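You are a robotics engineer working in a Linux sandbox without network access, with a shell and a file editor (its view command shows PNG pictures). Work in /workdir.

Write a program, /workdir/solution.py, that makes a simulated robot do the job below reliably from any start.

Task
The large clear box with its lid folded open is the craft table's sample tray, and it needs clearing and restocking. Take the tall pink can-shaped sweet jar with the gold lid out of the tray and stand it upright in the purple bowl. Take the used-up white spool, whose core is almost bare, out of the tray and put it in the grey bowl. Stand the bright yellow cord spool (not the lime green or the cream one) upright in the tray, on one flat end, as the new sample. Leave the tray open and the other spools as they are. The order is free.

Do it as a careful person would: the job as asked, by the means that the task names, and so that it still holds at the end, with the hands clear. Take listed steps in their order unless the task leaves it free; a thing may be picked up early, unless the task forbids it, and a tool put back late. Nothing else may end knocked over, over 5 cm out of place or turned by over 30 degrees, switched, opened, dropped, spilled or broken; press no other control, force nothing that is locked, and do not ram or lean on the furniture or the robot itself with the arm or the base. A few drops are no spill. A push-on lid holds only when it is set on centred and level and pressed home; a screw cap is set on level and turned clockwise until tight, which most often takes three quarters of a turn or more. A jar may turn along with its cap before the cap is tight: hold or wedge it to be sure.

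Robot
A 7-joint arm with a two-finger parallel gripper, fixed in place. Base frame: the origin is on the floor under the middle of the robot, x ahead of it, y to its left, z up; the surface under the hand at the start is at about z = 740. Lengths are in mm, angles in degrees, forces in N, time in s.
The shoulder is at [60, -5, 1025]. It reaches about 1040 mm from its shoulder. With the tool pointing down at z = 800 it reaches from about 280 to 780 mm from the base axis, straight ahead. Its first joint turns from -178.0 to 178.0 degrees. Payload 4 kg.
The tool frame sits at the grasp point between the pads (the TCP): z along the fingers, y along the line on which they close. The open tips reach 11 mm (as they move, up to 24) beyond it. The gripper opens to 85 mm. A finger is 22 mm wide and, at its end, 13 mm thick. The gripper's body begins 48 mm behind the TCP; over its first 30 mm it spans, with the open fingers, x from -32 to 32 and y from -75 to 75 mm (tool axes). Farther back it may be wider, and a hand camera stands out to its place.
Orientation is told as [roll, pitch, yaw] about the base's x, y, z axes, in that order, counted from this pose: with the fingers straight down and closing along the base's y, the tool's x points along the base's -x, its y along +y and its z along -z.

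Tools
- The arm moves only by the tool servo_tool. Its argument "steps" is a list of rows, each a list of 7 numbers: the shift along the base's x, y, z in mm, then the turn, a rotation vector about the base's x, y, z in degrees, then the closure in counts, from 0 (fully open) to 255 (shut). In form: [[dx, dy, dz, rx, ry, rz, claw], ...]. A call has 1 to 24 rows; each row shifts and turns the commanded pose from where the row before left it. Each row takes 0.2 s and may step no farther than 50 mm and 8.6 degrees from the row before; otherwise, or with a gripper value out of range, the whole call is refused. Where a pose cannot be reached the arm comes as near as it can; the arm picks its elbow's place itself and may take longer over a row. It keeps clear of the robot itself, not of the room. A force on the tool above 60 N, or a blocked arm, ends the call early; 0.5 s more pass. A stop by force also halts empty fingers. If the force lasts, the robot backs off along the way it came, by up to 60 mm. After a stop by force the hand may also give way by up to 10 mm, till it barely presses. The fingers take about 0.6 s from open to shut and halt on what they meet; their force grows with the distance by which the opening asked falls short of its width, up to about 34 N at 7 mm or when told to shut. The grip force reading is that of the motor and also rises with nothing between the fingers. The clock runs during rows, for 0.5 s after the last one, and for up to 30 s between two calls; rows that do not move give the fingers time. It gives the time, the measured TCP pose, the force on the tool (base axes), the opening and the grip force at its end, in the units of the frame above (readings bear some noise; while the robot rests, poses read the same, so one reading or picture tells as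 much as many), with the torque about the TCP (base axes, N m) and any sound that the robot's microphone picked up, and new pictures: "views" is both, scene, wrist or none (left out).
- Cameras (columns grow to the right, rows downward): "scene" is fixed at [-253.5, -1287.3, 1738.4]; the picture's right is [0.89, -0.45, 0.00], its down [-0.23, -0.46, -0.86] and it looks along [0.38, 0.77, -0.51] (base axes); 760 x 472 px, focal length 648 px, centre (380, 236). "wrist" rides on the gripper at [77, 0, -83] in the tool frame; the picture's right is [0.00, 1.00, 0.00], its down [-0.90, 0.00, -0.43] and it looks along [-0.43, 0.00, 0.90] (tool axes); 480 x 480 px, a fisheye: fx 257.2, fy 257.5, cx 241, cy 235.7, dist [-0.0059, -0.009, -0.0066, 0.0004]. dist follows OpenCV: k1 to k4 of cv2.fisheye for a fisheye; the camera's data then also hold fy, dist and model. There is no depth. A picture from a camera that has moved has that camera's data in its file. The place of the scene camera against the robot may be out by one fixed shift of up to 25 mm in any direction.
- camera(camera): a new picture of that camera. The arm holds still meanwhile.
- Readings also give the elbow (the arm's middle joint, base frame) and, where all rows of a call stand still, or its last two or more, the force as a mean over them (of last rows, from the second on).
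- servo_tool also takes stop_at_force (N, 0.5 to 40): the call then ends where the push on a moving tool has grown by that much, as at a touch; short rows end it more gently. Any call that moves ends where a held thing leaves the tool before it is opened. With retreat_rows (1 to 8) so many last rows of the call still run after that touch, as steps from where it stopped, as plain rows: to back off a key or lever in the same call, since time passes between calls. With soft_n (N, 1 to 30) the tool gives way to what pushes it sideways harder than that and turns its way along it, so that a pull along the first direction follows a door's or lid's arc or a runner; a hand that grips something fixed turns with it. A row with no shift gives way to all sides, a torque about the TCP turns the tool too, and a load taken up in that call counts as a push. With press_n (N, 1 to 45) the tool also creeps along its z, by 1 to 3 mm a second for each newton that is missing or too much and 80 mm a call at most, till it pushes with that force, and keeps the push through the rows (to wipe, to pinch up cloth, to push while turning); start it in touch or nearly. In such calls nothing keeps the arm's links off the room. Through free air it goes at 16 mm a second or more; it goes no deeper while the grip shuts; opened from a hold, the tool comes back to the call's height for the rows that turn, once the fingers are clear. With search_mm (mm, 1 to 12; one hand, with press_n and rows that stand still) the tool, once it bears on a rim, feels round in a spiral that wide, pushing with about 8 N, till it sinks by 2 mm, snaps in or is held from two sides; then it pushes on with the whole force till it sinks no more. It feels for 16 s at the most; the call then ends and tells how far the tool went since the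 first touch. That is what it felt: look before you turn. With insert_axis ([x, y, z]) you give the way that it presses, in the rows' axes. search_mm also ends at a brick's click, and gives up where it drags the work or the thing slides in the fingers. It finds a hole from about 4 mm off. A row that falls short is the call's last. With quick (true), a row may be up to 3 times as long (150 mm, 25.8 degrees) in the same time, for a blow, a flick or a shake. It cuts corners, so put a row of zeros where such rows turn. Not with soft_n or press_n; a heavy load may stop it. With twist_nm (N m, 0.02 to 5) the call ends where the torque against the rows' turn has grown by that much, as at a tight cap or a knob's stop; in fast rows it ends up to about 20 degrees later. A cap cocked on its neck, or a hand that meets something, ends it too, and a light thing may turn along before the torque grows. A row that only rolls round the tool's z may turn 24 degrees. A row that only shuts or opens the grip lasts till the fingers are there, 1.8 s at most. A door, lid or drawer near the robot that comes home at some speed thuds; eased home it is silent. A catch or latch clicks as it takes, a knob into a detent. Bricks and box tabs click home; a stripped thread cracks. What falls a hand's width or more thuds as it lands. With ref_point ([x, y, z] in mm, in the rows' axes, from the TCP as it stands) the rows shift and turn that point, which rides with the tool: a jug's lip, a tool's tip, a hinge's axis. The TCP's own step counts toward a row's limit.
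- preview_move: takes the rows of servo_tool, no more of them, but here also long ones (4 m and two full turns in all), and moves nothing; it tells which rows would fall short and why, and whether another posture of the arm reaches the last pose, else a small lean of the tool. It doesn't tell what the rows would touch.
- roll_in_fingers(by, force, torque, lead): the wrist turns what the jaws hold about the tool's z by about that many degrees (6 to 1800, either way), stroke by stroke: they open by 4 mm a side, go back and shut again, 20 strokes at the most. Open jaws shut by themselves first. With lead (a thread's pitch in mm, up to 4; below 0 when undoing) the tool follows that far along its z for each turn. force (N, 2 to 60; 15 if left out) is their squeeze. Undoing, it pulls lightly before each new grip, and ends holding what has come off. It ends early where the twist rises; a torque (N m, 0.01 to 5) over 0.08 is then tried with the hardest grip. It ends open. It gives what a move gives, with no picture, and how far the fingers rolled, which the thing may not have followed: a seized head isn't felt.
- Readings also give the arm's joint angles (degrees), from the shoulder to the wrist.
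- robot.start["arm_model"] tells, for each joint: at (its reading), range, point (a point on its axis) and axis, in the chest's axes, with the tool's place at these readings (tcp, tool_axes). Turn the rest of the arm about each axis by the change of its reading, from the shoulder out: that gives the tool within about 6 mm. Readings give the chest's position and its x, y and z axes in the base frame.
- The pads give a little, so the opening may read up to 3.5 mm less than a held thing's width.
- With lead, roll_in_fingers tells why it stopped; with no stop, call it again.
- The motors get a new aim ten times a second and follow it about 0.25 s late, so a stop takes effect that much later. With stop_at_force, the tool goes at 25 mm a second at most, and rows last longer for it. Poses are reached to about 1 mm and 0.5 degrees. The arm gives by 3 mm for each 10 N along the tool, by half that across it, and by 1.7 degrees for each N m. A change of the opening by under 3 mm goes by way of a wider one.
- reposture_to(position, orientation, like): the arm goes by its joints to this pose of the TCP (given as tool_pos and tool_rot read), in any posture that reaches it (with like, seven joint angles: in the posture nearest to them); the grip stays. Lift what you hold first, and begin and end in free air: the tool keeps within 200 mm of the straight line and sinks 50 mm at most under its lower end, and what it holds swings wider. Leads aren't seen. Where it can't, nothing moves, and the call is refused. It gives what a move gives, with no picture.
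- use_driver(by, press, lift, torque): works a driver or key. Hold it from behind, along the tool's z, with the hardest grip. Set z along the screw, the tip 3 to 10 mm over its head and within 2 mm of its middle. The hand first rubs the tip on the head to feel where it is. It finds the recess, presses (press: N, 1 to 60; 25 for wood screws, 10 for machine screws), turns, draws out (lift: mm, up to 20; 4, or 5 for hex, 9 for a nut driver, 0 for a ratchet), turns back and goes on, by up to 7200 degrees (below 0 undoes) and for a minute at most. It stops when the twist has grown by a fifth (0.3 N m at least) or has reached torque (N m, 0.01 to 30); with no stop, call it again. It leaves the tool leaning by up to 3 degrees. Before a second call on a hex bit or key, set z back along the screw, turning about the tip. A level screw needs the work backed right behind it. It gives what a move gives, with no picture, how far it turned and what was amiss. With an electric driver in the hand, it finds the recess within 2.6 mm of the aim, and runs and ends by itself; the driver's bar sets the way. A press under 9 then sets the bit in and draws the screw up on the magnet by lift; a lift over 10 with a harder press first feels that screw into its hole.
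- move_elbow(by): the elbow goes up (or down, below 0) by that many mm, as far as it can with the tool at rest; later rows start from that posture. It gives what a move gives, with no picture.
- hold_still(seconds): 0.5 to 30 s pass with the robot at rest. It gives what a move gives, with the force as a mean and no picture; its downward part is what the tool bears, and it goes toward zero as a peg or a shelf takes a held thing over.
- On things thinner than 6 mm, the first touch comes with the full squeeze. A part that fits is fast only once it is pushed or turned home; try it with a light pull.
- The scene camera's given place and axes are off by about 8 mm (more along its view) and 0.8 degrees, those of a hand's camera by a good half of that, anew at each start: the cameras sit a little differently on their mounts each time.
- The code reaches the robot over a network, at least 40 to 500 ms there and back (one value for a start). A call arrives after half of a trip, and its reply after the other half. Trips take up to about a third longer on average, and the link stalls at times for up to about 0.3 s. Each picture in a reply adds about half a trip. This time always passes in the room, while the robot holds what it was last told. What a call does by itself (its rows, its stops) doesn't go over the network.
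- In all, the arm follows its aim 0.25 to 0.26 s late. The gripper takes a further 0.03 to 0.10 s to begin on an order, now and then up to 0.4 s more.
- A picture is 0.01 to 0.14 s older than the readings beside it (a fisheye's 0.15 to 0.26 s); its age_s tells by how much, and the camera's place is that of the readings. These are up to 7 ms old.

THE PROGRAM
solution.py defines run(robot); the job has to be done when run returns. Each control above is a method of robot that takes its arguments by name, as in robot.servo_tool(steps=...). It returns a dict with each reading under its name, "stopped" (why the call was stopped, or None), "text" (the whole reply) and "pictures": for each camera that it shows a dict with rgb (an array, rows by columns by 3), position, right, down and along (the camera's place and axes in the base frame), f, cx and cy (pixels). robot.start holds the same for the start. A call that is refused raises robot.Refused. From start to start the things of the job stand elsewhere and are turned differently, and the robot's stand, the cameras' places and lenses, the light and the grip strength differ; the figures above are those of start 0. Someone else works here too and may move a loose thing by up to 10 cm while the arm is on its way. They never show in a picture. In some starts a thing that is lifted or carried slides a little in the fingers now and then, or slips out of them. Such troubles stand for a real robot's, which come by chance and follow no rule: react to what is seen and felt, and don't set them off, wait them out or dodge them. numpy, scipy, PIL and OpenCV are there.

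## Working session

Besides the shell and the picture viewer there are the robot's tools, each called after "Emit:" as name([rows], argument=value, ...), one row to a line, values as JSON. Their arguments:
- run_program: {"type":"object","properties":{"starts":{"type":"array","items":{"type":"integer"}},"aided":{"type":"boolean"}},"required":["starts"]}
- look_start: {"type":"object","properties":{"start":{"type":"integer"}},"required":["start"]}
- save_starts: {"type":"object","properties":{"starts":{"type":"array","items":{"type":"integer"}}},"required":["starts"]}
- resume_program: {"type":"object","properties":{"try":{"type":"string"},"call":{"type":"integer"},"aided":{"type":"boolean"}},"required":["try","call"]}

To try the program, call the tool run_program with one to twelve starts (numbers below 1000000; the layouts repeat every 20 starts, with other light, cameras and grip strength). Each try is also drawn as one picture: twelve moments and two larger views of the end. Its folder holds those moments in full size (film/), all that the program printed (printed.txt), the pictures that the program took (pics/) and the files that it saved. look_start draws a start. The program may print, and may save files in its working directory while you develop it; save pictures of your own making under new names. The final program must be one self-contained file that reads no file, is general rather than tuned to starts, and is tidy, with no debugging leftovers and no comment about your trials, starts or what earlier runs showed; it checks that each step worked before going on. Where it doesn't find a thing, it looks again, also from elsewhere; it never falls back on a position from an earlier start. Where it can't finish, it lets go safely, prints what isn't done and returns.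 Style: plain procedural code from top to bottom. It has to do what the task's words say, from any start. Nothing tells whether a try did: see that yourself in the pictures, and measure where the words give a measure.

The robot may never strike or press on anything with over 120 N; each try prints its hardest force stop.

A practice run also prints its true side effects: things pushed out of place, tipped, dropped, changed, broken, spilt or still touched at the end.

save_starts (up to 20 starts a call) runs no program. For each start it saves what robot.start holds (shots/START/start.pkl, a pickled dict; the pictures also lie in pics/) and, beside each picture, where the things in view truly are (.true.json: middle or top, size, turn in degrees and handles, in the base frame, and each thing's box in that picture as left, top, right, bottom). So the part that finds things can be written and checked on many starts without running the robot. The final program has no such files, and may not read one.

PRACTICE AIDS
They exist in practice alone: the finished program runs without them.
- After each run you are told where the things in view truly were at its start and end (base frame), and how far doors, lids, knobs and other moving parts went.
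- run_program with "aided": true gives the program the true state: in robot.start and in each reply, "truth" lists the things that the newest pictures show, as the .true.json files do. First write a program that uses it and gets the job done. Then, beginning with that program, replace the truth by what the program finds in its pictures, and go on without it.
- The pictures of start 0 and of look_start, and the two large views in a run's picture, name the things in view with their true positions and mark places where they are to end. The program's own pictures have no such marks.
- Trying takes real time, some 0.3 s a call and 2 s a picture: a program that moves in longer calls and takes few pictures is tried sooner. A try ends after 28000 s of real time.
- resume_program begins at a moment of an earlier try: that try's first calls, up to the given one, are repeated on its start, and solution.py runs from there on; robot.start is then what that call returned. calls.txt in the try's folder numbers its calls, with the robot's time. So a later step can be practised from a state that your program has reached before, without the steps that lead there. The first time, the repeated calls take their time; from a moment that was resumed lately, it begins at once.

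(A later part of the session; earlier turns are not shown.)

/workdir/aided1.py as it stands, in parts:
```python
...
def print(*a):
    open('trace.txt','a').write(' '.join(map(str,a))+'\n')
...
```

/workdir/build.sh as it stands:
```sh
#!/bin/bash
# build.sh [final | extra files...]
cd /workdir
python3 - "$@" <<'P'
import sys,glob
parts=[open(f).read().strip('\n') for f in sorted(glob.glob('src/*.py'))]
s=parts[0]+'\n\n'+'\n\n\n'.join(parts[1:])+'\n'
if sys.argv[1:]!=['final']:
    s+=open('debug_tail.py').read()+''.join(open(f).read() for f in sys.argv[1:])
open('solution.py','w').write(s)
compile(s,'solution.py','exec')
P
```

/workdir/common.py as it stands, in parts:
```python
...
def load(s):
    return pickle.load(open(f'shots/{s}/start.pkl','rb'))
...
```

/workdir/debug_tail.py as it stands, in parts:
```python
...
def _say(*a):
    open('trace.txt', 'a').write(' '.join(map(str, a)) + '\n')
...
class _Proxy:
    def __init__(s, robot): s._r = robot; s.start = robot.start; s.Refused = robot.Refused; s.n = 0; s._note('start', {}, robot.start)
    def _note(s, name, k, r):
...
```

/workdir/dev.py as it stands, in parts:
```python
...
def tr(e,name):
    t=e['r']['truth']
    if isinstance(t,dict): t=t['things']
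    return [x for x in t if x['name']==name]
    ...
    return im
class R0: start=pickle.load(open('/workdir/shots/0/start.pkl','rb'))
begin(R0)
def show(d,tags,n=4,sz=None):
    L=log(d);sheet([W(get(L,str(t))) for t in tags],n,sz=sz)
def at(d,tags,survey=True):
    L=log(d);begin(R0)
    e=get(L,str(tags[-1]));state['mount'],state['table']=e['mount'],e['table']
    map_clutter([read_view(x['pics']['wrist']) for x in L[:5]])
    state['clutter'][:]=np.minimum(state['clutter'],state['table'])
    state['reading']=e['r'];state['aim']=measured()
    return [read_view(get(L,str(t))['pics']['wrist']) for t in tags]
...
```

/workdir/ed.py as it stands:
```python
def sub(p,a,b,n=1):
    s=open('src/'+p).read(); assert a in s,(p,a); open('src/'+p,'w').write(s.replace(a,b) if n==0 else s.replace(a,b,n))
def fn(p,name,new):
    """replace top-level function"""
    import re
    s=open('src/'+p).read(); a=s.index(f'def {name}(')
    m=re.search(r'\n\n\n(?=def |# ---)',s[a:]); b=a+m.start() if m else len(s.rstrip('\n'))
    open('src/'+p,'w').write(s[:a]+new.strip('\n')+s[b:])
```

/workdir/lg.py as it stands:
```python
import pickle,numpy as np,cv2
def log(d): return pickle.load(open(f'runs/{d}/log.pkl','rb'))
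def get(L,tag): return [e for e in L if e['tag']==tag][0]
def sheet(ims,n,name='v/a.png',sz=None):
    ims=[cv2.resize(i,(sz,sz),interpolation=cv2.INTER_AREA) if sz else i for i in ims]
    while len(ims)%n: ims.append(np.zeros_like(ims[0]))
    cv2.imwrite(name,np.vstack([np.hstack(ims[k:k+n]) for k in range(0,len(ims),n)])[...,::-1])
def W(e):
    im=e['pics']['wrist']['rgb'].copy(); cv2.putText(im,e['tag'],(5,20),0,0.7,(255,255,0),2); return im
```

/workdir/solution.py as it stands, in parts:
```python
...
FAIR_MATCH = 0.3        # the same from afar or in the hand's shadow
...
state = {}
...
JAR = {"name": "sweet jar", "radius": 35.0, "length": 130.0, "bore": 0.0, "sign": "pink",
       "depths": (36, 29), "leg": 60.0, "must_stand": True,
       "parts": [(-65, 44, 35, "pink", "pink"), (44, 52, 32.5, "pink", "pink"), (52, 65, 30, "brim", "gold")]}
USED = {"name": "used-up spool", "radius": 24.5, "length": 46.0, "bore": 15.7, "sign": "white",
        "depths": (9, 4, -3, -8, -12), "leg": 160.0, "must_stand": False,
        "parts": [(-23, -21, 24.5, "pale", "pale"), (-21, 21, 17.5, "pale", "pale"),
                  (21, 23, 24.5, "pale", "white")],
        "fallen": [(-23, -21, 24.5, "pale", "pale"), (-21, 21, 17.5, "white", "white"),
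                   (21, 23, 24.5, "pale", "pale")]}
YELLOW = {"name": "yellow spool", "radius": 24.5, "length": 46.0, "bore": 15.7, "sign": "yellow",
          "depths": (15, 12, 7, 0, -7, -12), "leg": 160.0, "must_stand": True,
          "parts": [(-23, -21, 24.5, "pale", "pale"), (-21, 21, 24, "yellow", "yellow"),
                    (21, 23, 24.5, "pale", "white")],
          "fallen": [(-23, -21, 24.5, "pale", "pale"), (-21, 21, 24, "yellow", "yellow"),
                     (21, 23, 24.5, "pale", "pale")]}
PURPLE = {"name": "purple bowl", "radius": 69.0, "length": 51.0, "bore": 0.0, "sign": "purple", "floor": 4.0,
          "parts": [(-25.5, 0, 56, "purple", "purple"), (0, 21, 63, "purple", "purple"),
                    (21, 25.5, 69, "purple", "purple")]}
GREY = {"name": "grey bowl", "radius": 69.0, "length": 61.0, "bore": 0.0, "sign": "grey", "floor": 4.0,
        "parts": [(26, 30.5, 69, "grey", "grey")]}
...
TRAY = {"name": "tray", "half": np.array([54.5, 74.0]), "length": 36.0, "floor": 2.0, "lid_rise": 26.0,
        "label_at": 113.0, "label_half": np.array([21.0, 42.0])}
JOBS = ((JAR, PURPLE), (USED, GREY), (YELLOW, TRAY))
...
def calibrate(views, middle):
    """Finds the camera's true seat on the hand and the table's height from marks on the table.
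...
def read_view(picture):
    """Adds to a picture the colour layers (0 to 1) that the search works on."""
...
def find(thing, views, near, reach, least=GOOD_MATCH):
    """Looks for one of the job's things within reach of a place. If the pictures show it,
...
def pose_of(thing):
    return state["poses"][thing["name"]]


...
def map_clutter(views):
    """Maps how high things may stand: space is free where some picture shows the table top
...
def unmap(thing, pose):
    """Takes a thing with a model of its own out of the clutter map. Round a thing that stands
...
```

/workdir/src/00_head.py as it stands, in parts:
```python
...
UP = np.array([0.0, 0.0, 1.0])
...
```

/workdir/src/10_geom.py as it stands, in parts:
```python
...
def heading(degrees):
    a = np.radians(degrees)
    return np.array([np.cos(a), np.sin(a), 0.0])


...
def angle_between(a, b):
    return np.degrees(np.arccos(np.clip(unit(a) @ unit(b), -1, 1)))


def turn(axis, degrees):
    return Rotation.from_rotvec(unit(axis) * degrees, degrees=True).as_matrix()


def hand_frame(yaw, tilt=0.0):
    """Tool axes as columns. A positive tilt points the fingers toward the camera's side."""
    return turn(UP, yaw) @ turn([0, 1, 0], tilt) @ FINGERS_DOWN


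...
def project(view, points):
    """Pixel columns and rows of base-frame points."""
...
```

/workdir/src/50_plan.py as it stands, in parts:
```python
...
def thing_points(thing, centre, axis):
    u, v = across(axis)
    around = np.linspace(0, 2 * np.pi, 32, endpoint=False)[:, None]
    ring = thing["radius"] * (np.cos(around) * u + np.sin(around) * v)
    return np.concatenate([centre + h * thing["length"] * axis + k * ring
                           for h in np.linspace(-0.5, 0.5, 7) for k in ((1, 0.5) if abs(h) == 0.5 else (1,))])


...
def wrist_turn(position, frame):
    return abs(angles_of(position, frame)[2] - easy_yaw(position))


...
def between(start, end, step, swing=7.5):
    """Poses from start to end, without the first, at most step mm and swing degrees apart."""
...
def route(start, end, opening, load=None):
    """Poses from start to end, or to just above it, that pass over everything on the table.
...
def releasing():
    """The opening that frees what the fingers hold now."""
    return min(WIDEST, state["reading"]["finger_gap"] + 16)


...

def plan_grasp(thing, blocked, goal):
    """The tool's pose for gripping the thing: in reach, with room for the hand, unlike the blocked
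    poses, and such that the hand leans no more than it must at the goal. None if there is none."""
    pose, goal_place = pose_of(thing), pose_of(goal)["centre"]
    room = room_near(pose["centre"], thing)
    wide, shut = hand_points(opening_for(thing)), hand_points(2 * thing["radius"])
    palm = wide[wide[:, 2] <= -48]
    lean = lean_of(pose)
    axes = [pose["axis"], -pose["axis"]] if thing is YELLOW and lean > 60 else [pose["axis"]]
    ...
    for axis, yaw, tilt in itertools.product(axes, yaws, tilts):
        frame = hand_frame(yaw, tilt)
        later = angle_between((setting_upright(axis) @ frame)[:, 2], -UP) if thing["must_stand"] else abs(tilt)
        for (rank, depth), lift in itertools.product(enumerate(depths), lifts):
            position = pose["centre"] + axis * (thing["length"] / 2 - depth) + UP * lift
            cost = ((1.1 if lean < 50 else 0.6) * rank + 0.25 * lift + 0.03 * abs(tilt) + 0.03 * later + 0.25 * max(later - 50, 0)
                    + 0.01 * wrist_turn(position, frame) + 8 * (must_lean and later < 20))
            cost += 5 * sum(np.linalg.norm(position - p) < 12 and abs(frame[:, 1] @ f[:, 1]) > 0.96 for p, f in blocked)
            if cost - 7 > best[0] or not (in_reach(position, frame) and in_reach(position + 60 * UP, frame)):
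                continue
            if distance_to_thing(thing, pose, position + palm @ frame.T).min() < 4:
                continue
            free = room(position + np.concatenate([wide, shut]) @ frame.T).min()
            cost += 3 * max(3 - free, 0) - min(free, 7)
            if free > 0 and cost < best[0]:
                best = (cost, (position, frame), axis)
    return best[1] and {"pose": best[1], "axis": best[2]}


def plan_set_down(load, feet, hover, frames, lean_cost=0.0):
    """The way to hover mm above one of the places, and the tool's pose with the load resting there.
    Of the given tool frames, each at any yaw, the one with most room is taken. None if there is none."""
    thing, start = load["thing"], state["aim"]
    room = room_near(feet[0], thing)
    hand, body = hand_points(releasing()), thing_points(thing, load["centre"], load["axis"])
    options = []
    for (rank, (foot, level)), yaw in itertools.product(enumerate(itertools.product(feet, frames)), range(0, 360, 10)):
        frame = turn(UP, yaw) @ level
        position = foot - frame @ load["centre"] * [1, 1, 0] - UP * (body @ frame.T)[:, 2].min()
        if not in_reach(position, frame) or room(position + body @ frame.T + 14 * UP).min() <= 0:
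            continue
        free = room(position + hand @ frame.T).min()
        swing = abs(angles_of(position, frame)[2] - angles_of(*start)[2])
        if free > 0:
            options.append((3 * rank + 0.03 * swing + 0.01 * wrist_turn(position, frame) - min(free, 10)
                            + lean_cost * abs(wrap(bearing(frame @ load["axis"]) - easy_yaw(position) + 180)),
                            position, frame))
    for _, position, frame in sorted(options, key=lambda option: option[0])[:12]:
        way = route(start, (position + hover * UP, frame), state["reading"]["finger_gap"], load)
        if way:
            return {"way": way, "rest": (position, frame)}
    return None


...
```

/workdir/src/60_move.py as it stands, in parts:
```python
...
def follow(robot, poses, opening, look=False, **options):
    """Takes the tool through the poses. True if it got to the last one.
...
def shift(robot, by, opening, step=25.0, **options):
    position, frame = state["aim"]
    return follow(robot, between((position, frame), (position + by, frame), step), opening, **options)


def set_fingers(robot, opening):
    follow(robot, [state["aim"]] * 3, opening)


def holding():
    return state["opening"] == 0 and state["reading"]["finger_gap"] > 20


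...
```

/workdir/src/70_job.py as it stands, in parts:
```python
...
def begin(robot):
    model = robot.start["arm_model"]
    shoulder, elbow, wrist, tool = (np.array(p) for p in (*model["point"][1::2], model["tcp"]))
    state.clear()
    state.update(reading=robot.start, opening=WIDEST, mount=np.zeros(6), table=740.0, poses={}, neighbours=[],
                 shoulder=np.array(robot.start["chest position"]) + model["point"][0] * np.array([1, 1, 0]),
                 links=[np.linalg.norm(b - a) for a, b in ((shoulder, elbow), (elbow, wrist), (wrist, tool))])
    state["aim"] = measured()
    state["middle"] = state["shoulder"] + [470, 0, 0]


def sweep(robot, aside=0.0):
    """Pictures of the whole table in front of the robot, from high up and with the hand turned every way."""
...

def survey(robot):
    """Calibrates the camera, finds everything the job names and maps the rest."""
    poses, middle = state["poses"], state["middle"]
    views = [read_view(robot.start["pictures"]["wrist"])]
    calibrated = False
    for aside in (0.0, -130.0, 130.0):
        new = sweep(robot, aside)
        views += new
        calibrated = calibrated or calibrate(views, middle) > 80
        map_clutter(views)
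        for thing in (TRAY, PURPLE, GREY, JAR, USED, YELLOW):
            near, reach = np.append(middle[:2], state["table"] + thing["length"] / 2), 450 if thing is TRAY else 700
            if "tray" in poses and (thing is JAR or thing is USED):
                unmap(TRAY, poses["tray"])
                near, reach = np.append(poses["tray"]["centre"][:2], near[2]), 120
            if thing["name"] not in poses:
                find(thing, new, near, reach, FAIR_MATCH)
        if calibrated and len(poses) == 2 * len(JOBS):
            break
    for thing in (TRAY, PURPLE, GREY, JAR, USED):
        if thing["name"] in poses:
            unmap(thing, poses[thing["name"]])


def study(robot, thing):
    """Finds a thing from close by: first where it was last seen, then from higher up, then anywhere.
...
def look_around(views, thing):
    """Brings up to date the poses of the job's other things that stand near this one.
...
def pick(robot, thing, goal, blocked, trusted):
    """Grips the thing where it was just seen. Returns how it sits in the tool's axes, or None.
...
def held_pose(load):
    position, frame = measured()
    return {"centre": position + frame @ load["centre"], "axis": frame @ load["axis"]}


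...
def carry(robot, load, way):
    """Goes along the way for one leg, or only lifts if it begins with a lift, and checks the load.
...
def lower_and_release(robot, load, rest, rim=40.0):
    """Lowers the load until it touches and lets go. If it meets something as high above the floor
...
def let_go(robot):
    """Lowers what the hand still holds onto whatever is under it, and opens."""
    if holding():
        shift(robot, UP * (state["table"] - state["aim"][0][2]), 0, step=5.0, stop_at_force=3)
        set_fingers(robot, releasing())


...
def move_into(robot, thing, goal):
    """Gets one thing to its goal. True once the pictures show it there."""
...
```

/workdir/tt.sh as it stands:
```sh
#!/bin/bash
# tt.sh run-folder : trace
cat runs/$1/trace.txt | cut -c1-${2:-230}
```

View /workdir/v/a.png

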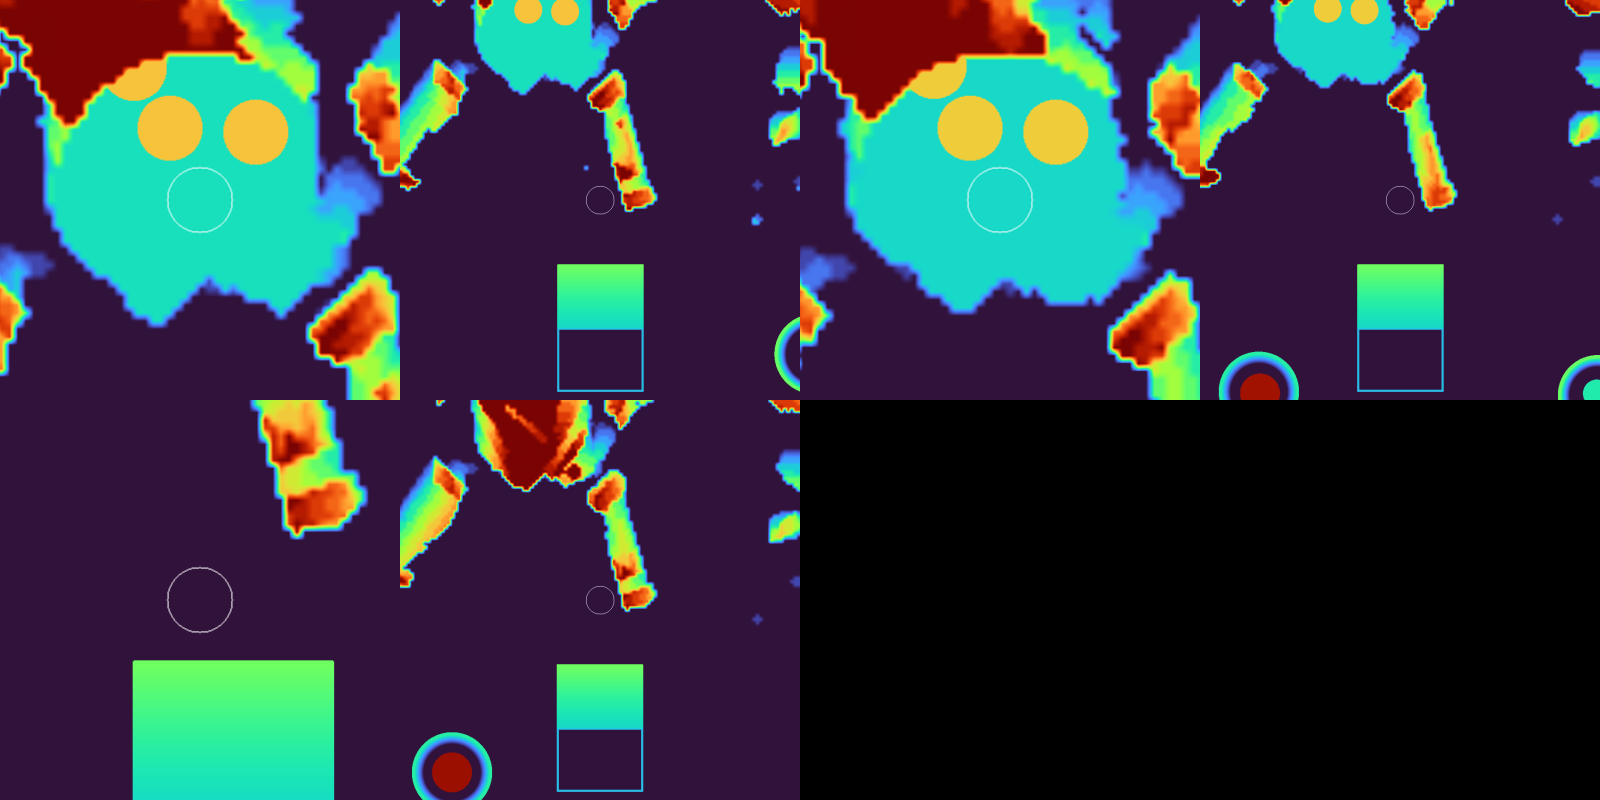

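```bash
cd /workdir && python3 - <<'E'
from ed import *
fn('70_job.py','survey','''def survey(robot):
    """Calibrates the camera, finds everything the job names and maps the rest."""
    poses, middle = state["poses"], state["middle"]
    views = [read_view(robot.start["pictures"]["wrist"])]
    calibrated = False
    for aside in (0.0, -130.0, 130.0):
        new = sweep(robot, aside)
        views += new
        calibrated = calibrated or calibrate(views, middle) > 80
        map_clutter(views)
        for thing in (TRAY, PURPLE, GREY, JAR, USED, YELLOW):
            near, reach = middle, 450 if thing is TRAY else 700
            if "tray" in poses and (thing is JAR or thing is USED) and not aside:
                near, reach = poses["tray"]["centre"], 120
            if thing["name"] not in poses:
                find(thing, new, np.append(near[:2], state["table"] + thing["length"] / 2), reach, FAIR_MATCH)
            if thing["name"] in poses and thing is not YELLOW:
                unmap(thing, pose_of(thing))
        if calibrated and len(poses) == 2 * len(JOBS):
            return
''')
sub('50_plan.py','0.01 * wrist_turn(position, frame) - min(free, 10)','0.01 * wrist_turn(position, frame) + tightness(free)')
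sub('50_plan.py','cost += 3 * max(3 - free, 0) - min(free, 7)','cost += tightness(free)')
sub('50_plan.py','if cost - 7 > best[0]','if cost > best[0]')
sub('50_plan.py','def plan_grasp(','''def tightness(free):
    """The cost of leaving the hand so little room."""
    return max(7 - free, 0) + 3 * max(3 - free, 0)


def plan_grasp(''')
s=open('debug_tail.py').read()
s=s.replace("s.start = robot.start;","s.start = dict(_ARM, **robot.start);")
import pickle
st=pickle.load(open('shots/0/start.pkl','rb'))
s=s.replace("_T = {}\n","_T = {}\n_ARM = "+repr({'arm_model':st['arm_model']})+"\n",1)
open('debug_tail.py','w').write(s)
E
./build.sh && grep -n '^_ARM' solution.py | cut -c1-200; grep -n '' runs/013_start11/calls.txt | sed -n '54,60p' | cut -c1-150
```

```text
1339:_ARM = {'arm_model': {'at': [-4.84, 27.94, 36.0, 78.24, -16.3, 78.98, -139.27], 'range': [[-175.0, 175.0], [-126.0, 126.0], [-175.0, 175.0], [2.0, 145.0], [-175.0, 175.0], [-117.0, 117.0], [-175.
54:54 253.2 s servo_tool
55:55 259.1 s servo_tool
56:56 262.5 s servo_tool
57:57 269.7 s servo_tool
58:58 273.2 s servo_tool
59:59 280.4 s servo_tool
60:60 283.8 s servo_tool
```

Emit:
resume_program(try="013_start11", call=56, aided=true)

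```text
start 11: the program ran to its end; ended at 454 s after 38 calls; force stops 0; side effects: none; picture: runs/014_start11/film.png
truly, at the start (base frame, mm): sealed fruit drop jar middle [320.0, 93.0, 807.0], turned -90.0 degrees; kit bowl middle [298.0, 319.0, 765.0], turned 111.0 degrees; used-up cord spool middle [320.0, 17.0, 765.0], turned -90.0 degrees; slop bowl middle [437.0, -402.0, 770.0], turned 133.0 degrees; cord spool middle [882.0, 165.0, 808.0], turned -90.0 degrees; card box middle [320.0, 60.0, 758.0], turned -90.0 degrees; card box lid middle [432.0, 60.0, 783.0], turned to 170.0 degrees (shut 0.0, open 170.0); second jig outer clip lever middle [595.0, -10.0, 829.0], turned to -2.0 degrees (shut -2.0, open 24.0); letter clip middle [612.0, -5.0, 839.0], turned 15.0 degrees; bracelet jig middle [696.0, 18.0, 784.0], turned 15.0 degrees; complex bracelet instruction sheet middle [670.0, 198.0, 740.0]; simple bracelet instruction sheet middle [670.0, 201.0, 740.0]; braid bracelet instruction sheet middle [673.0, 254.0, 741.0]; second jig sliding post middle [727.0, 27.0, 784.0], slid to 0.0 (shut 0.0, open 140.0); second jig inner clip lever middle [781.0, 41.0, 829.0], turned to -2.0 degrees (shut -2.0, open 24.0); first jig outer clip lever middle [641.0, 440.0, 829.0], turned to -2.0 degrees (shut -2.0, open 24.0)
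truly, at the end (base frame, mm): sealed fruit drop jar middle [299.0, 318.0, 809.0], turned -90.0 degrees; kit bowl middle [298.0, 319.0, 765.0], turned 111.0 degrees; used-up cord spool middle [438.0, -400.0, 767.0], turned -90.0 degrees; slop bowl middle [437.0, -402.0, 770.0], turned 133.0 degrees; cord spool middle [324.0, 59.0, 765.0], turned 32.0 degrees; card box middle [320.0, 60.0, 758.0], turned -90.0 degrees; workshop card middle [585.0, -400.0, 740.0], turned -97.0 degrees; spare clip lever middle [591.0, -528.0, 752.0], turned to -35.0 degrees (shut -35.0, open 24.0); dial middle [560.0, -620.0, 788.0], turned to 0.0 degrees (shut 0.0, open 355.0); letter clip middle [597.0, -539.0, 762.0], turned -65.0 degrees; session timer middle [560.0, -620.0, 757.0], turned -90.0 degrees; workshop card middle [600.0, -260.0, 740.0], turned -85.0 degrees; pencil middle [690.0, -410.0, 744.0], turned -82.0 degrees
truly, parts that move: card box lid turns from 0 (shut) to 170 (open) degrees: 170 at the start, 170 to 170 on the way, 170 at the end; second jig outer clip lever turns from -2 (shut) to 24 (open) degrees: -2 at the start, -2 to -2 on the way, -2 at the end; second jig sliding post slides from 0 (shut) to 140 (open) mm: 0 at the start, 0 to 0 on the way, 0 at the end; second jig inner clip lever turns from -2 (shut) to 24 (open) degrees: -2 at the start, -2 to -2 on the way, -2 at the end; first jig outer clip lever turns from -2 (shut) to 24 (open) degrees: -2 at the start, -2 to -2 on the way, -2 at the end; second jig wing nut turns from 0 (shut) to 180 (open) degrees: 0 at the start, 0 to 0 on the way, 0 at the end; first jig sliding post slides from 0 (shut) to 140 (open) mm: 0 at the start, 0 to 0 on the way, 0 at the end; red pliers arm turns from 0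 (shut) to 10 (open) degrees: -0 at the start, -0 to -0 on the way, -0 at the end
Done: the tray is cleared and restocked.
```

```bash
cd /workdir && ./tt.sh $(ls runs | tail -1) 130 | grep -v '^#[0-9P]* .* g8[456] *$' | head -90
```

```text
  calibrate  -> 528 [-5,3,4,0,0,0]742.25 [4s]
  find tray -> {0.00 1.14 [321,61,760]}  [4s]
  find purple -> {[296,320,768] UP 0.49}  
  find grey -> {[438,-401,773] UP 0.90}  
  find sweet -> None  
  find used-up -> None  
  find yellow -> {[531,95,765] UP 0.71}  [12s]
  find sweet -> {[302,316,828] [0.1,-0.11,0.99] 0.60}  [24s]
  find used-up -> {[438,-400,769] UP 0.76}  [6s]
  find purple -> {[298,319,768] UP 0.82}  
  find sweet -> {[299,318,812] UP 0.83}  
  find purple -> {[297,319,768] UP 0.96}  
  is_in sweet purple -> True  
  move_into sweet purple -> True  [5s]
  find used-up -> {[437,-399,769] UP 0.91}  
  find grey -> {[436,-401,773] UP 0.93}  
  is_in used-up grey -> True  
  move_into used-up grey -> True  
  find yellow -> {[530,94,766] UP 0.84}  
  is_in yellow tray -> False  
  plan_grasp yellow tray -> {([530,94,774],rpy[0, 0, -168]) UP}  
#22P  533,94,827 0,0,-168 g65   
#23P  530,92,772 0,0,-168 g65   
#24  531,92,772 0,0,-168 g49    |cord 532,92,763 t1
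  pick yellow tray -> {[-1,0,6] [0.0,0.0,-1.0]}  
  plan_set_down  -> {([322,61,774],rpy[0, 0, -168])}  
#25P  531,92,855 0,0,-168 g49    |cord 532,93,846 t1
#26P  392,73,849 0,0,-168 g49    |cord 394,73,840 t1
  find tray -> {0.00 1.10 [324,60,760]}  
  plan_set_down  -> {([324,60,774],rpy[0, 0, -168])}  
#27P  324,60,832 0,0,-168 g49    |cord 325,60,822 t1
  find tray -> {0.00 1.43 [319,60,760]}  
  plan_set_down  -> {([320,60,774],rpy[0, 0, -168])}  
#28  323,59,774 0,0,-168 g49 STOP row 14: the force on the tool   |cord 324,59,765 t0
#29  323,59,774 0,0,-168 g66   
#30  308,91,874 0,0,-168 g66   
  find yellow -> {[323,59,766] UP 0.85}  
  find tray -> {0.00 1.86 [320,60,760]}  
  is_in yellow tray -> True  
  move_into yellow tray -> True  [19s]
  find sweet -> {[299,318,811] UP 0.85}  
  find purple -> {[298,319,768] UP 0.96}  
  is_in sweet purple -> True  
  move_into sweet purple -> True  
  find used-up -> {[438,-399,769] UP 0.90}  
  find grey -> {[436,-401,773] UP 0.93}  
  is_in used-up grey -> True  
  move_into used-up grey -> True  
```

```bash
cd /workdir && cat > h_lie.py <<'E'

def _lay(robot, thing, goal, spot, tilt, way, drop=0):
    """Sets the thing down leaning by tilt toward the bearing way, so that it falls over."""
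    for _ in range(3):
        views = study(robot, thing)
        look_around(views, thing)
        state['poses']['far'] = {'centre': np.array([950., 0, 760])}
        load = pick(robot, thing, {'name': 'far'} if tilt > 50 else goal, [], False)
        if load: break
    _say('LAY', thing['name'])
    spot = np.array([*spot, state['table'] + drop])
    carry(robot, load, between(state['aim'], (state['aim'][0] + 110 * UP, state['aim'][1]), 25.))
    want = turn(heading(way + 90), tilt) @ UP
    frames = [hand_frame(y, t) for y in range(0, 360, 10) for t in range(-56, 57, 2)]
    frames = sorted((f for f in frames if angle_between(f @ load['axis'], want) < 5), key=lambda f: angle_between(f[:, 2], -UP))
    body = thing_points(thing, load['centre'], load['axis'])
    for f in frames:
        p = spot - f @ load['centre'] * [1, 1, 0] - UP * (body @ f.T)[:, 2].min()
        w = holding() and route(state['aim'], (p + 40 * UP, f), 49, load)
        if w:
            follow(robot, w, 0)
            if drop: shift(robot, UP * (p[2] - state['aim'][0][2]), 0); state['poses'][thing['name']] = held_pose(load); set_fingers(robot, releasing())
            else: lower_and_release(robot, load, p)
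            break
    else: _say('no plan')
    let_go(robot)
    robot.hold_still(seconds=2)
    _say('LAID')
E
cat > h1.py <<'E'

def _TEST(robot):
    begin(robot); survey(robot)
    move_into(robot, JAR, PURPLE)
    t = pose_of(TRAY)['centre']
    _lay(robot, USED, GREY, t[:2] + [100, -150], 64, 0)
    move_into(robot, USED, GREY)
    move_into(robot, YELLOW, TRAY)
    _lay(robot, YELLOW, TRAY, t[:2] + [207, 40], 66, 90)
    move_into(robot, YELLOW, TRAY)
    _lay(robot, YELLOW, TRAY, t[:2] + [0, 0], 66, 90, 6)
    move_into(robot, YELLOW, TRAY)
    shift(robot, UP * 100, state["opening"])
E
./build.sh h_lie.py h1.py && echo ok
```

```text
ok
```

Emit:
run_program(starts=[13], aided=true)

```text
start 13: the program ran to its end; ended at 761 s after 196 calls; force stops 0; side effects: spool yellow tipped; picture: runs/015_start13/film.png
truly, at the start (base frame, mm): sealed fruit drop jar middle [320.0, 43.0, 807.0], turned -90.0 degrees; kit bowl middle [264.0, 248.0, 765.0], turned -12.0 degrees; used-up cord spool middle [320.0, -33.0, 765.0], turned -90.0 degrees; slop bowl middle [431.0, -415.0, 770.0], turned -12.0 degrees; cord spool middle [882.0, 115.0, 808.0], turned -90.0 degrees; card box middle [320.0, 10.0, 758.0], turned -90.0 degrees; second jig outer clip lever middle [595.0, -60.0, 829.0], turned to -2.0 degrees (shut -2.0, open 24.0); letter clip middle [612.0, -55.0, 839.0], turned 15.0 degrees; card box lid middle [431.0, 10.0, 783.0], turned to 170.0 degrees (shut 0.0, open 170.0); bracelet jig middle [696.0, -32.0, 784.0], turned 15.0 degrees; workshop card middle [600.0, -310.0, 740.0], turned -85.0 degrees; second jig sliding post middle [727.0, -23.0, 784.0], slid to 0.0 (shut 0.0, open 140.0); second jig inner clip lever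 middle [781.0, -9.0, 829.0], turned to -2.0 degrees (shut -2.0, open 24.0); letter clip middle [798.0, -5.0, 839.0], turned 15.0 degrees; rubber stamp middle [730.0, -320.0, 775.0], turned -84.0 degrees
truly, at the end (base frame, mm): sealed fruit drop jar middle [264.0, 248.0, 809.0], turned -90.0 degrees; kit bowl middle [264.0, 248.0, 765.0], turned -12.0 degrees; used-up cord spool middle [431.0, -418.0, 769.0], turned 90.0 degrees; slop bowl middle [431.0, -415.0, 770.0], turned -12.0 degrees; cord spool middle [319.0, 6.0, 765.0], turned -160.0 degrees; card box middle [316.0, 8.0, 758.0], turned -88.0 degrees; card box lid middle [428.0, 11.0, 783.0], turned to 170.0 degrees (shut 0.0, open 170.0); second jig outer clip lever middle [595.0, -60.0, 829.0], turned to -2.0 degrees (shut -2.0, open 24.0); letter clip middle [612.0, -55.0, 839.0], turned 15.0 degrees
truly, parts that move: second jig outer clip lever turns from -2 (shut) to 24 (open) degrees: -2 at the start, -2 to -2 on the way, -2 at the end; card box lid turns from 0 (shut) to 170 (open) degrees: 170 at the start, 170 to 170 on the way, 170 at the end; second jig sliding post slides from 0 (shut) to 140 (open) mm: 0 at the start, 0 to 0 on the way, 0 at the end; second jig inner clip lever turns from -2 (shut) to 24 (open) degrees: -2 at the start, -2 to -2 on the way, -2 at the end; second jig wing nut turns from 0 (shut) to 180 (open) degrees: 0 at the start, 0 to 0 on the way, 0 at the end; first jig outer clip lever turns from -2 (shut) to 24 (open) degrees: -2 at the start, -2 to -2 on the way, -2 at the end; first jig sliding post slides from 0 (shut) to 140 (open) mm: 0 at the start, 0 to 0 on the way, 0 at the end; first jig inner clip lever turns from -2 (shut) to 24 (open) degrees: -2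 at the start, -2 to -2 on the way, -2 at the end
```

```bash
cd /workdir && ./tt.sh $(ls runs | tail -1) 120 | sed -n '/LAY/,$p' | grep -v '^#[0-9P]* .* g8[456] *$' | grep -v 'find \(tray\|grey\|purple\)' | head -130
```

```text
LAY used-up spool
#29P  320,-32,897 0,24,89 g49    |used-up 320,-33,875 t0
#30  438,-142,824 0,-36,180 g49    |used-up 419,-141,812 t60
#31  437,-140,784 0,-36,180 g49 STOP row 10: the force on the tool   |used-up 418,-140,773 t63
#32  437,-140,784 0,-36,180 g64    |used-up 427,-141,765 t90
#33 hold_ 437,-140,784 0,-36,180 g64   
LAID
#34  438,-105,879 0,-22,171 g64   
  find used-up -> {[428,-140,767] [1.0,0.0,0.0] 0.56}  [4s]
  is_in used-up grey -> False  
  plan_grasp used-up grey -> {([428,-140,771],rpy[0, 0, -180]) [1.0,0.0,0.0]}  
#37P  427,-140,832 0,0,-180 g65   
#38P  426,-141,772 0,0,-180 g65   
#39  426,-141,772 0,0,-180 g33   
  pick used-up grey -> {[1,0,5] [1.0,0.0,-0.01]}  
  plan_set_down  -> {([431,-415,776],rpy[0, 0, -180])}  
#40P  426,-141,798 0,0,-180 g33    |used-up 428,-141,791 t90
#41P  428,-277,839 0,0,-180 g33    |used-up 429,-277,832 t90
  plan_set_down  -> {([430,-417,776],rpy[0, 0, -180])}  
#42P  429,-417,859 0,0,-180 g33    |used-up 431,-417,853 t90
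  plan_set_down  -> {([431,-415,776],rpy[0, 0, -180])}  
#43  429,-415,776 0,0,-180 g33 STOP row 19: the force on the tool   |used-up 431,-415,769 t90
#44  429,-415,776 0,0,-180 g50    |used-up 431,-418,769 t90
#45  377,-418,878 0,7,158 g50   
  find used-up -> {[433,-419,767] [0.92,0.39,0.0] 0.73}  
  is_in used-up grey -> True  
  move_into used-up grey -> True  [16s]
  find yellow -> {[881,115,811] UP 0.87}  
  is_in yellow tray -> False  
  plan_grasp yellow tray -> {([881,115,819],rpy[0, 24, 180]) UP}  
#50P  880,113,877 0,24,180 g65   
#51P  882,113,818 0,24,180 g65   
#52  882,113,819 0,24,180 g49    |cord 882,113,808 t0
  pick yellow tray -> {[-4,0,7] [0.41,-0.0,-0.91]}  
  plan_set_down  -> {([319,10,776],rpy[0, 24, -20])}  
#53P  881,113,844 0,24,180 g49    |cord 881,113,833 t0
#54P  733,86,898 0,24,-138 g49    |cord 733,86,888 t0
  plan_set_down  -> {([319,10,776],rpy[0, 24, -28])}  
#55P  596,63,851 0,24,-102 g49    |cord 596,62,841 t0
  plan_set_down  -> {([319,10,776],rpy[0, 24, -22])}  
#56P  452,33,862 0,24,-60 g49    |cord 452,33,851 t0
  plan_set_down  -> {([319,9,776],rpy[0, 24, -30])}  
#57P  317,9,834 0,24,-30 g49    |cord 318,9,823 t0
  plan_set_down  -> {([320,11,776],rpy[0, 24, -20])}  
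#58P  319,10,835 0,24,-20 g49    |cord 319,10,824 t0
  plan_set_down  -> {([319,10,776],rpy[0, 24, -20])}  
#59  320,8,776 0,24,-20 g49 STOP row 15: the force on the tool   |cord 320,8,765 t0
#60  319,8,775 0,24,-20 g66   
#61  320,9,847 0,24,-20 g66   
#62  318,8,1002 0,24,-20 g66   
#63 repos 303,97,1003 0,0,-178 g66   
#64  304,97,966 0,0,-178 g66   
  find yellow -> {[320,7,768] UP 0.83}  
  is_in yellow tray -> True  
  move_into yellow tray -> True  [22s]
  find yellow -> {[320,8,768] UP 0.81}  
  plan_grasp yellow {far} -> {([320,8,776],rpy[0, 24, -24]) UP}  
#69  319,15,844 0,22,-38 g65   
#70P  321,7,835 0,24,-24 g65   
#71P  320,7,776 0,24,-24 g65   
#72  321,7,777 0,24,-24 g49   
  pick yellow {far} -> {[-3,0,8] [0.41,0.0,-0.91]}  
LAY yellow spool
#73P  321,7,885 0,24,-24 g49    |cord 320,7,873 t0
#74  528,58,855 0,-38,-90 g49    |cord 528,48,848 t62
#75  528,57,779 0,-38,-90 g49 STOP row 17: the force on the tool   |cord 528,47,772 t62
#76  528,57,779 0,-38,-90 g65    |cord 531,62,765 t90 |card 317,8,758 t0
#77 hold_ 528,57,779 0,-38,-90 g65   
LAID
#78  507,92,851 0,-19,-127 g65   
  find yellow -> {[531,62,767] [0.01,1.0,0.0] 0.90}  
  is_in yellow tray -> False  
  plan_grasp yellow tray -> {([531,62,771],rpy[0, 0, 180]) [0.01,1.0,0.0]}  
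#81P  531,63,830 0,0,180 g65   
#82P  531,61,769 0,0,180 g65   
#83  531,62,770 0,0,180 g46   
  pick yellow tray -> {[-1,0,3] [0.0,-1.0,0.0]}  
  plan_set_down  -> None  
  free_spots yellow -> ([521,-158,742],[411,182,742],[451,-168,742],[431,252,742])  
  plan_set_down  -> {([520,-159,770],rpy[0, 0, 70])}  
#84P  531,62,794 0,0,180 g46    |cord 531,62,789 t90
#85P  523,-91,845 0,0,103 g46    |cord 523,-91,839 t90
  plan_set_down  -> {([520,-159,770],rpy[0, 0, 73])}  
#86P  520,-159,794 0,0,73 g46    |cord 520,-159,789 t90
#87  520,-159,769 0,0,73 g46 STOP row 7: the force on the tool    |cord 520,-158,764 t90
#88  520,-158,769 0,0,73 g62   
#89  488,-190,852 0,3,114 g62   
  find yellow -> {[520,-158,767] [-0.96,0.29,0.0] 0.85}  
  is_in yellow tray -> False  
  plan_grasp yellow tray -> {([520,-158,775],rpy[0, 45, 163]) [-0.96,0.29,0.0]}  
#92P  523,-157,834 0,45,163 g65   
#93P  520,-158,775 0,45,163 g65   
#94  520,-158,776 0,45,163 g48   
  pick yellow tray -> {[-7,0,5] [-0.71,0.0,-0.7]}  
  plan_set_down  -> None  
  free_spots yellow -> ([519,-158,742],[449,-168,742],[459,-238,742],[389,-208,742])  
  plan_set_down  -> {([518,-157,776],rpy[0, 45, -47])}  
#95P  520,-157,802 0,45,163 g48    |cord 520,-157,791 t90
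#96  520,-158,802 0,45,-53 g48   
#97P  520,-158,802 0,45,-47 g48   
#98  520,-158,776 0,45,-48 g48 STOP row 7: the force on the tool    |cord 520,-157,764 t90
#99  520,-158,776 0,45,-48 g64   
#100  520,-157,847 0,45,-48 g64   
#101  521,-158,913 0,44,-47 g64   
#102 repos 508,-59,1003 0,7,161 g64   
#103  507,-58,966 0,7,161 g64   
  find yellow -> {[520,-157,767] [-0.66,0.75,0.0] 0.76}  
  is_in yellow tray -> False  
  plan_grasp yellow tray -> {([520,-157,775],rpy[0, -45, 131]) [0.66,-0.75,-0.0]}  
108 reposture_to REFUSED it found no way there; nothing moved
  pick yellow tray -> None  
  find yellow -> {[520,-157,767] [0.66,-0.75,0.0] 0.76}  
  is_in yellow tray -> False  
  plan_grasp yellow tray -> {([520,-157,775],rpy[0, -40, 131]) [0.66,-0.75,0.0]}  
#111P  519,-156,833 0,-40,131 g65   
#112P  520,-157,775 0,-40,131 g65   
#113  520,-157,775 0,-40,131 g49   
  pick yellow tray -> {[6,0,5] [0.77,-0.0,-0.64]}  
  plan_set_down  -> None  
  free_spots yellow -> ([511,-168,742],[441,-168,742],[451,-238,742],[381,-208,742])  
  plan_set_down  -> {([513,-158,764],rpy[0, 50, -179])}  
#114P  520,-157,801 0,-40,131 g49    |cord 520,-157,790 t90
#115P  512,-157,790 0,50,-179 g49    |cord 522,-156,790 t180
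#116  512,-157,763 0,50,-179 g49 STOP row 8: the force on the tool    |cord 523,-157,763 t180
#117  512,-157,763 0,50,-179 g65   
#118  482,-192,883 0,30,172 g65   
  find yellow -> {[523,-157,765] UP 0.78}  
  is_in yellow tray -> False  
  plan_grasp yellow tray -> {([523,-157,773],rpy[0, 0, 162]) UP}  
#121P  522,-157,828 0,0,162 g65    |cord 572,-213,763 t180
```

```bash
cd /workdir && ./tt.sh 015_start13 120 | sed -n '/^#121P/,$p' | grep -v '^#[0-9P]* .* g8[456] *$' | grep -v 'find \(tray\|grey\|purple\)' | sed -n '/LAY/,$p' | head -75; python3 -c "
from dev import *
L=log('015_start13');show('015_start13',[46,47]+[e['tag'] for e in L[-2:]],4,sz=400)"
```

```text
LAY yellow spool
#149P  319,7,886 0,24,24 g48    |cord 319,6,875 t180
#150  320,13,808 0,-11,163 g48    |cord 315,14,799 t145
#151  321,18,825 0,-38,-90 g48    |cord 321,9,819 t118
#152  319,19,785 0,-38,-90 g48    |cord 319,9,780 t118
#153  319,18,786 0,-38,-90 g64    |cord 311,26,766 t90
#154 hold_ 319,18,786 0,-38,-90 g64   
LAID
#155  309,60,865 1,-19,-134 g64    |cord 299,26,767 t90
  find yellow -> {[299,26,770] [0.0,1.0,0.01] 0.88}  
  is_in yellow tray -> False  
  plan_grasp yellow tray -> {([299,26,774],rpy[0, -5, 180]) [0.0,1.0,0.01]}  
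#158P  298,27,834 0,-5,180 g65   
#159P  299,25,773 0,-5,180 g65   
#160  299,25,773 0,-5,180 g46   
  pick yellow tray -> {[0,0,3] [-0.0,-1.0,-0.0]}  
  plan_set_down  -> None  
  free_spots yellow -> ([389,-175,742],[459,-165,742],[349,-235,742],[409,175,742])  
  plan_set_down  -> {([388,-175,770],rpy[0, -5, 60])}  
#161P  298,25,796 0,-5,180 g46    |cord 298,25,789 t90
#162P  360,-113,816 0,-5,97 g46    |cord 360,-112,809 t90
  plan_set_down  -> {([388,-175,770],rpy[0, -5, 67])}  
#163P  389,-175,796 0,-5,67 g46    |cord 389,-175,789 t90
#164  388,-175,771 0,-5,67 g46 STOP row 7: the force on the tool    |cord 388,-175,764 t90
#165  388,-175,771 0,-5,67 g62    |cord 389,-172,765 t90
#166  361,-210,856 0,-2,108 g62   
  find yellow -> {[389,-172,767] [0.93,-0.37,0.0] 0.69}  [8s]
  is_in yellow tray -> False  
  plan_grasp yellow tray -> {([389,-172,775],rpy[0, -45, 159]) [0.93,-0.37,0.0]}  
#169P  388,-172,836 0,-45,158 g65   
#170P  389,-172,776 0,-45,158 g65   
  has_moved yellow -> True  
#171  388,-172,836 0,-45,158 g65   
  pick yellow tray -> None  
#172  361,-210,894 0,-21,155 g65   
  find yellow -> {[389,-172,767] [-0.93,0.37,0.0] 0.71}  
  is_in yellow tray -> False  
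  plan_grasp yellow tray -> {([389,-172,775],rpy[0, -45, 159]) [0.93,-0.37,-0.0]}  
#175P  388,-172,837 0,-45,158 g65   
#176P  389,-172,776 0,-45,158 g65   
#177  389,-172,776 0,-45,158 g49   
  pick yellow tray -> {[7,0,6] [0.71,-0.0,-0.71]}  
  plan_set_down  -> None  
  free_spots yellow -> ([390,-172,742],[390,-242,742],[460,-172,742],[320,-262,742])  
  plan_set_down  -> {([381,-175,765],rpy[0, 45, -161])}  
#178P  389,-172,802 0,-45,158 g49    |cord 389,-172,791 t90
#179P  381,-175,793 0,45,-162 g49    |cord 392,-172,794 t180
#180  380,-175,763 0,45,-162 g49 STOP row 8: the force on the tool    |cord 391,-171,763 t180
#181  380,-175,763 0,45,-162 g66   
#182  358,-208,862 0,25,177 g66   
  find yellow -> {[390,-171,765] UP 0.83}  
  is_in yellow tray -> False  
  plan_grasp yellow tray -> {([390,-171,773],rpy[0, 0, 150]) UP}  
#185P  391,-172,828 0,0,150 g65   
#186P  391,-171,773 0,0,150 g65   
#187  392,-171,774 0,0,150 g49   
  pick yellow tray -> {[-1,0,8] [0.0,0.0,-1.0]}  
  plan_set_down  -> {([317,7,776],rpy[0, 0, 150])}  
#188P  390,-172,799 0,0,150 g49    |cord 390,-171,789 t180
#189P  339,-44,842 0,0,150 g49    |cord 338,-44,831 t180
  plan_set_down  -> {([319,6,776],rpy[0, 0, 150])}  
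#190P  321,7,836 0,0,150 g49    |cord 321,7,825 t180
  plan_set_down  -> {([318,7,776],rpy[0, 0, 150])}  
#191  319,6,776 0,0,150 g49 STOP row 15: the force on the tool   |cord 319,6,765 t180
#192  320,6,776 0,0,150 g65   
#193  315,-28,874 0,0,162 g65   
  find yellow -> {[319,6,768] UP 0.85}  
  is_in yellow tray -> True  
  move_into yellow tray -> True  [64s]
```

View /workdir/v/a.png

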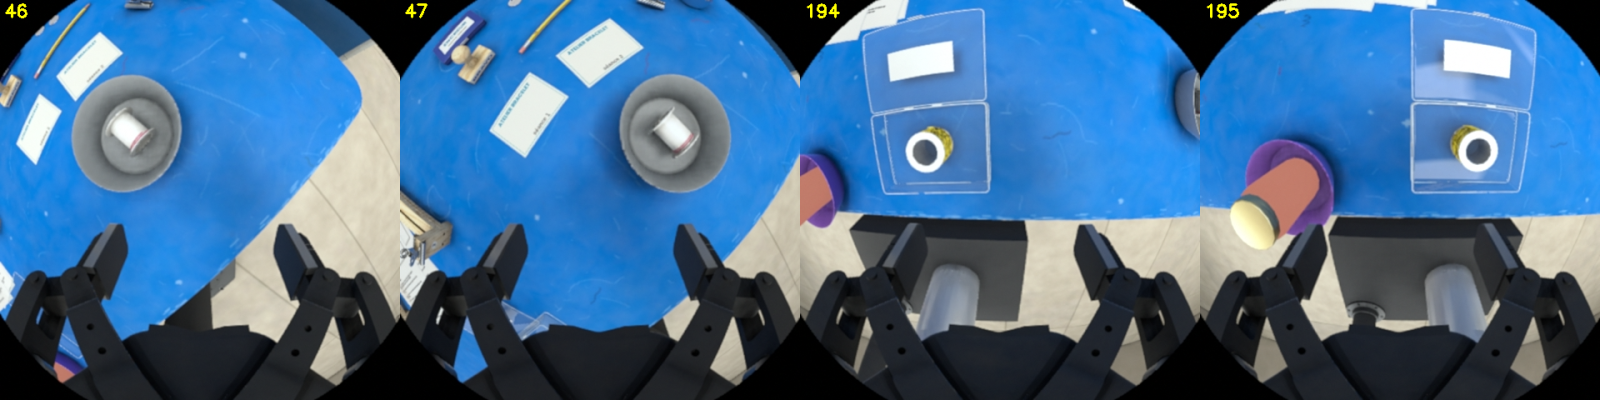

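```bash
cd /workdir && cat > t9.py <<'E'
from t1 import *
o=[]
for d,tag in (('015_start13',81),('015_start13',82),('015_start13',92),('015_start13',93),('015_start13',158),('015_start13',159),('015_start13',70),('015_start13',71),('015_start13',185),('015_start13',186),('011_start7',90),('009_start0',61)):
    V=at(d,[tag]);v=V[0];t=tr(get(log(d),str(tag)),'cord spool')[0];c=np.array(t['centre'],float)
    cc,r=project(v,c[None]);s=int(257*70/np.linalg.norm(c-v['position']))
    im=cv2.resize(cv2.getRectSubPix(v['rgb'],(s,s),(float(cc[0]),float(r[0]))),(400,400),interpolation=cv2.INTER_CUBIC)
    cv2.putText(im,f"{tag} t{t['tilt']}",(5,20),0,.7,(255,0,0),2);o.append(im)
print(t)
sheet(o,4)
E
python3 t9.py
```

```text
{'name': 'cord spool', 'centre': [385.0, -168.0, 765.0], 'size': [49.0, 49.0, 46.0], 'yaw': -101.0, 'tilt': 90, 'foot_top_z': [735.0, 794.0]}
```

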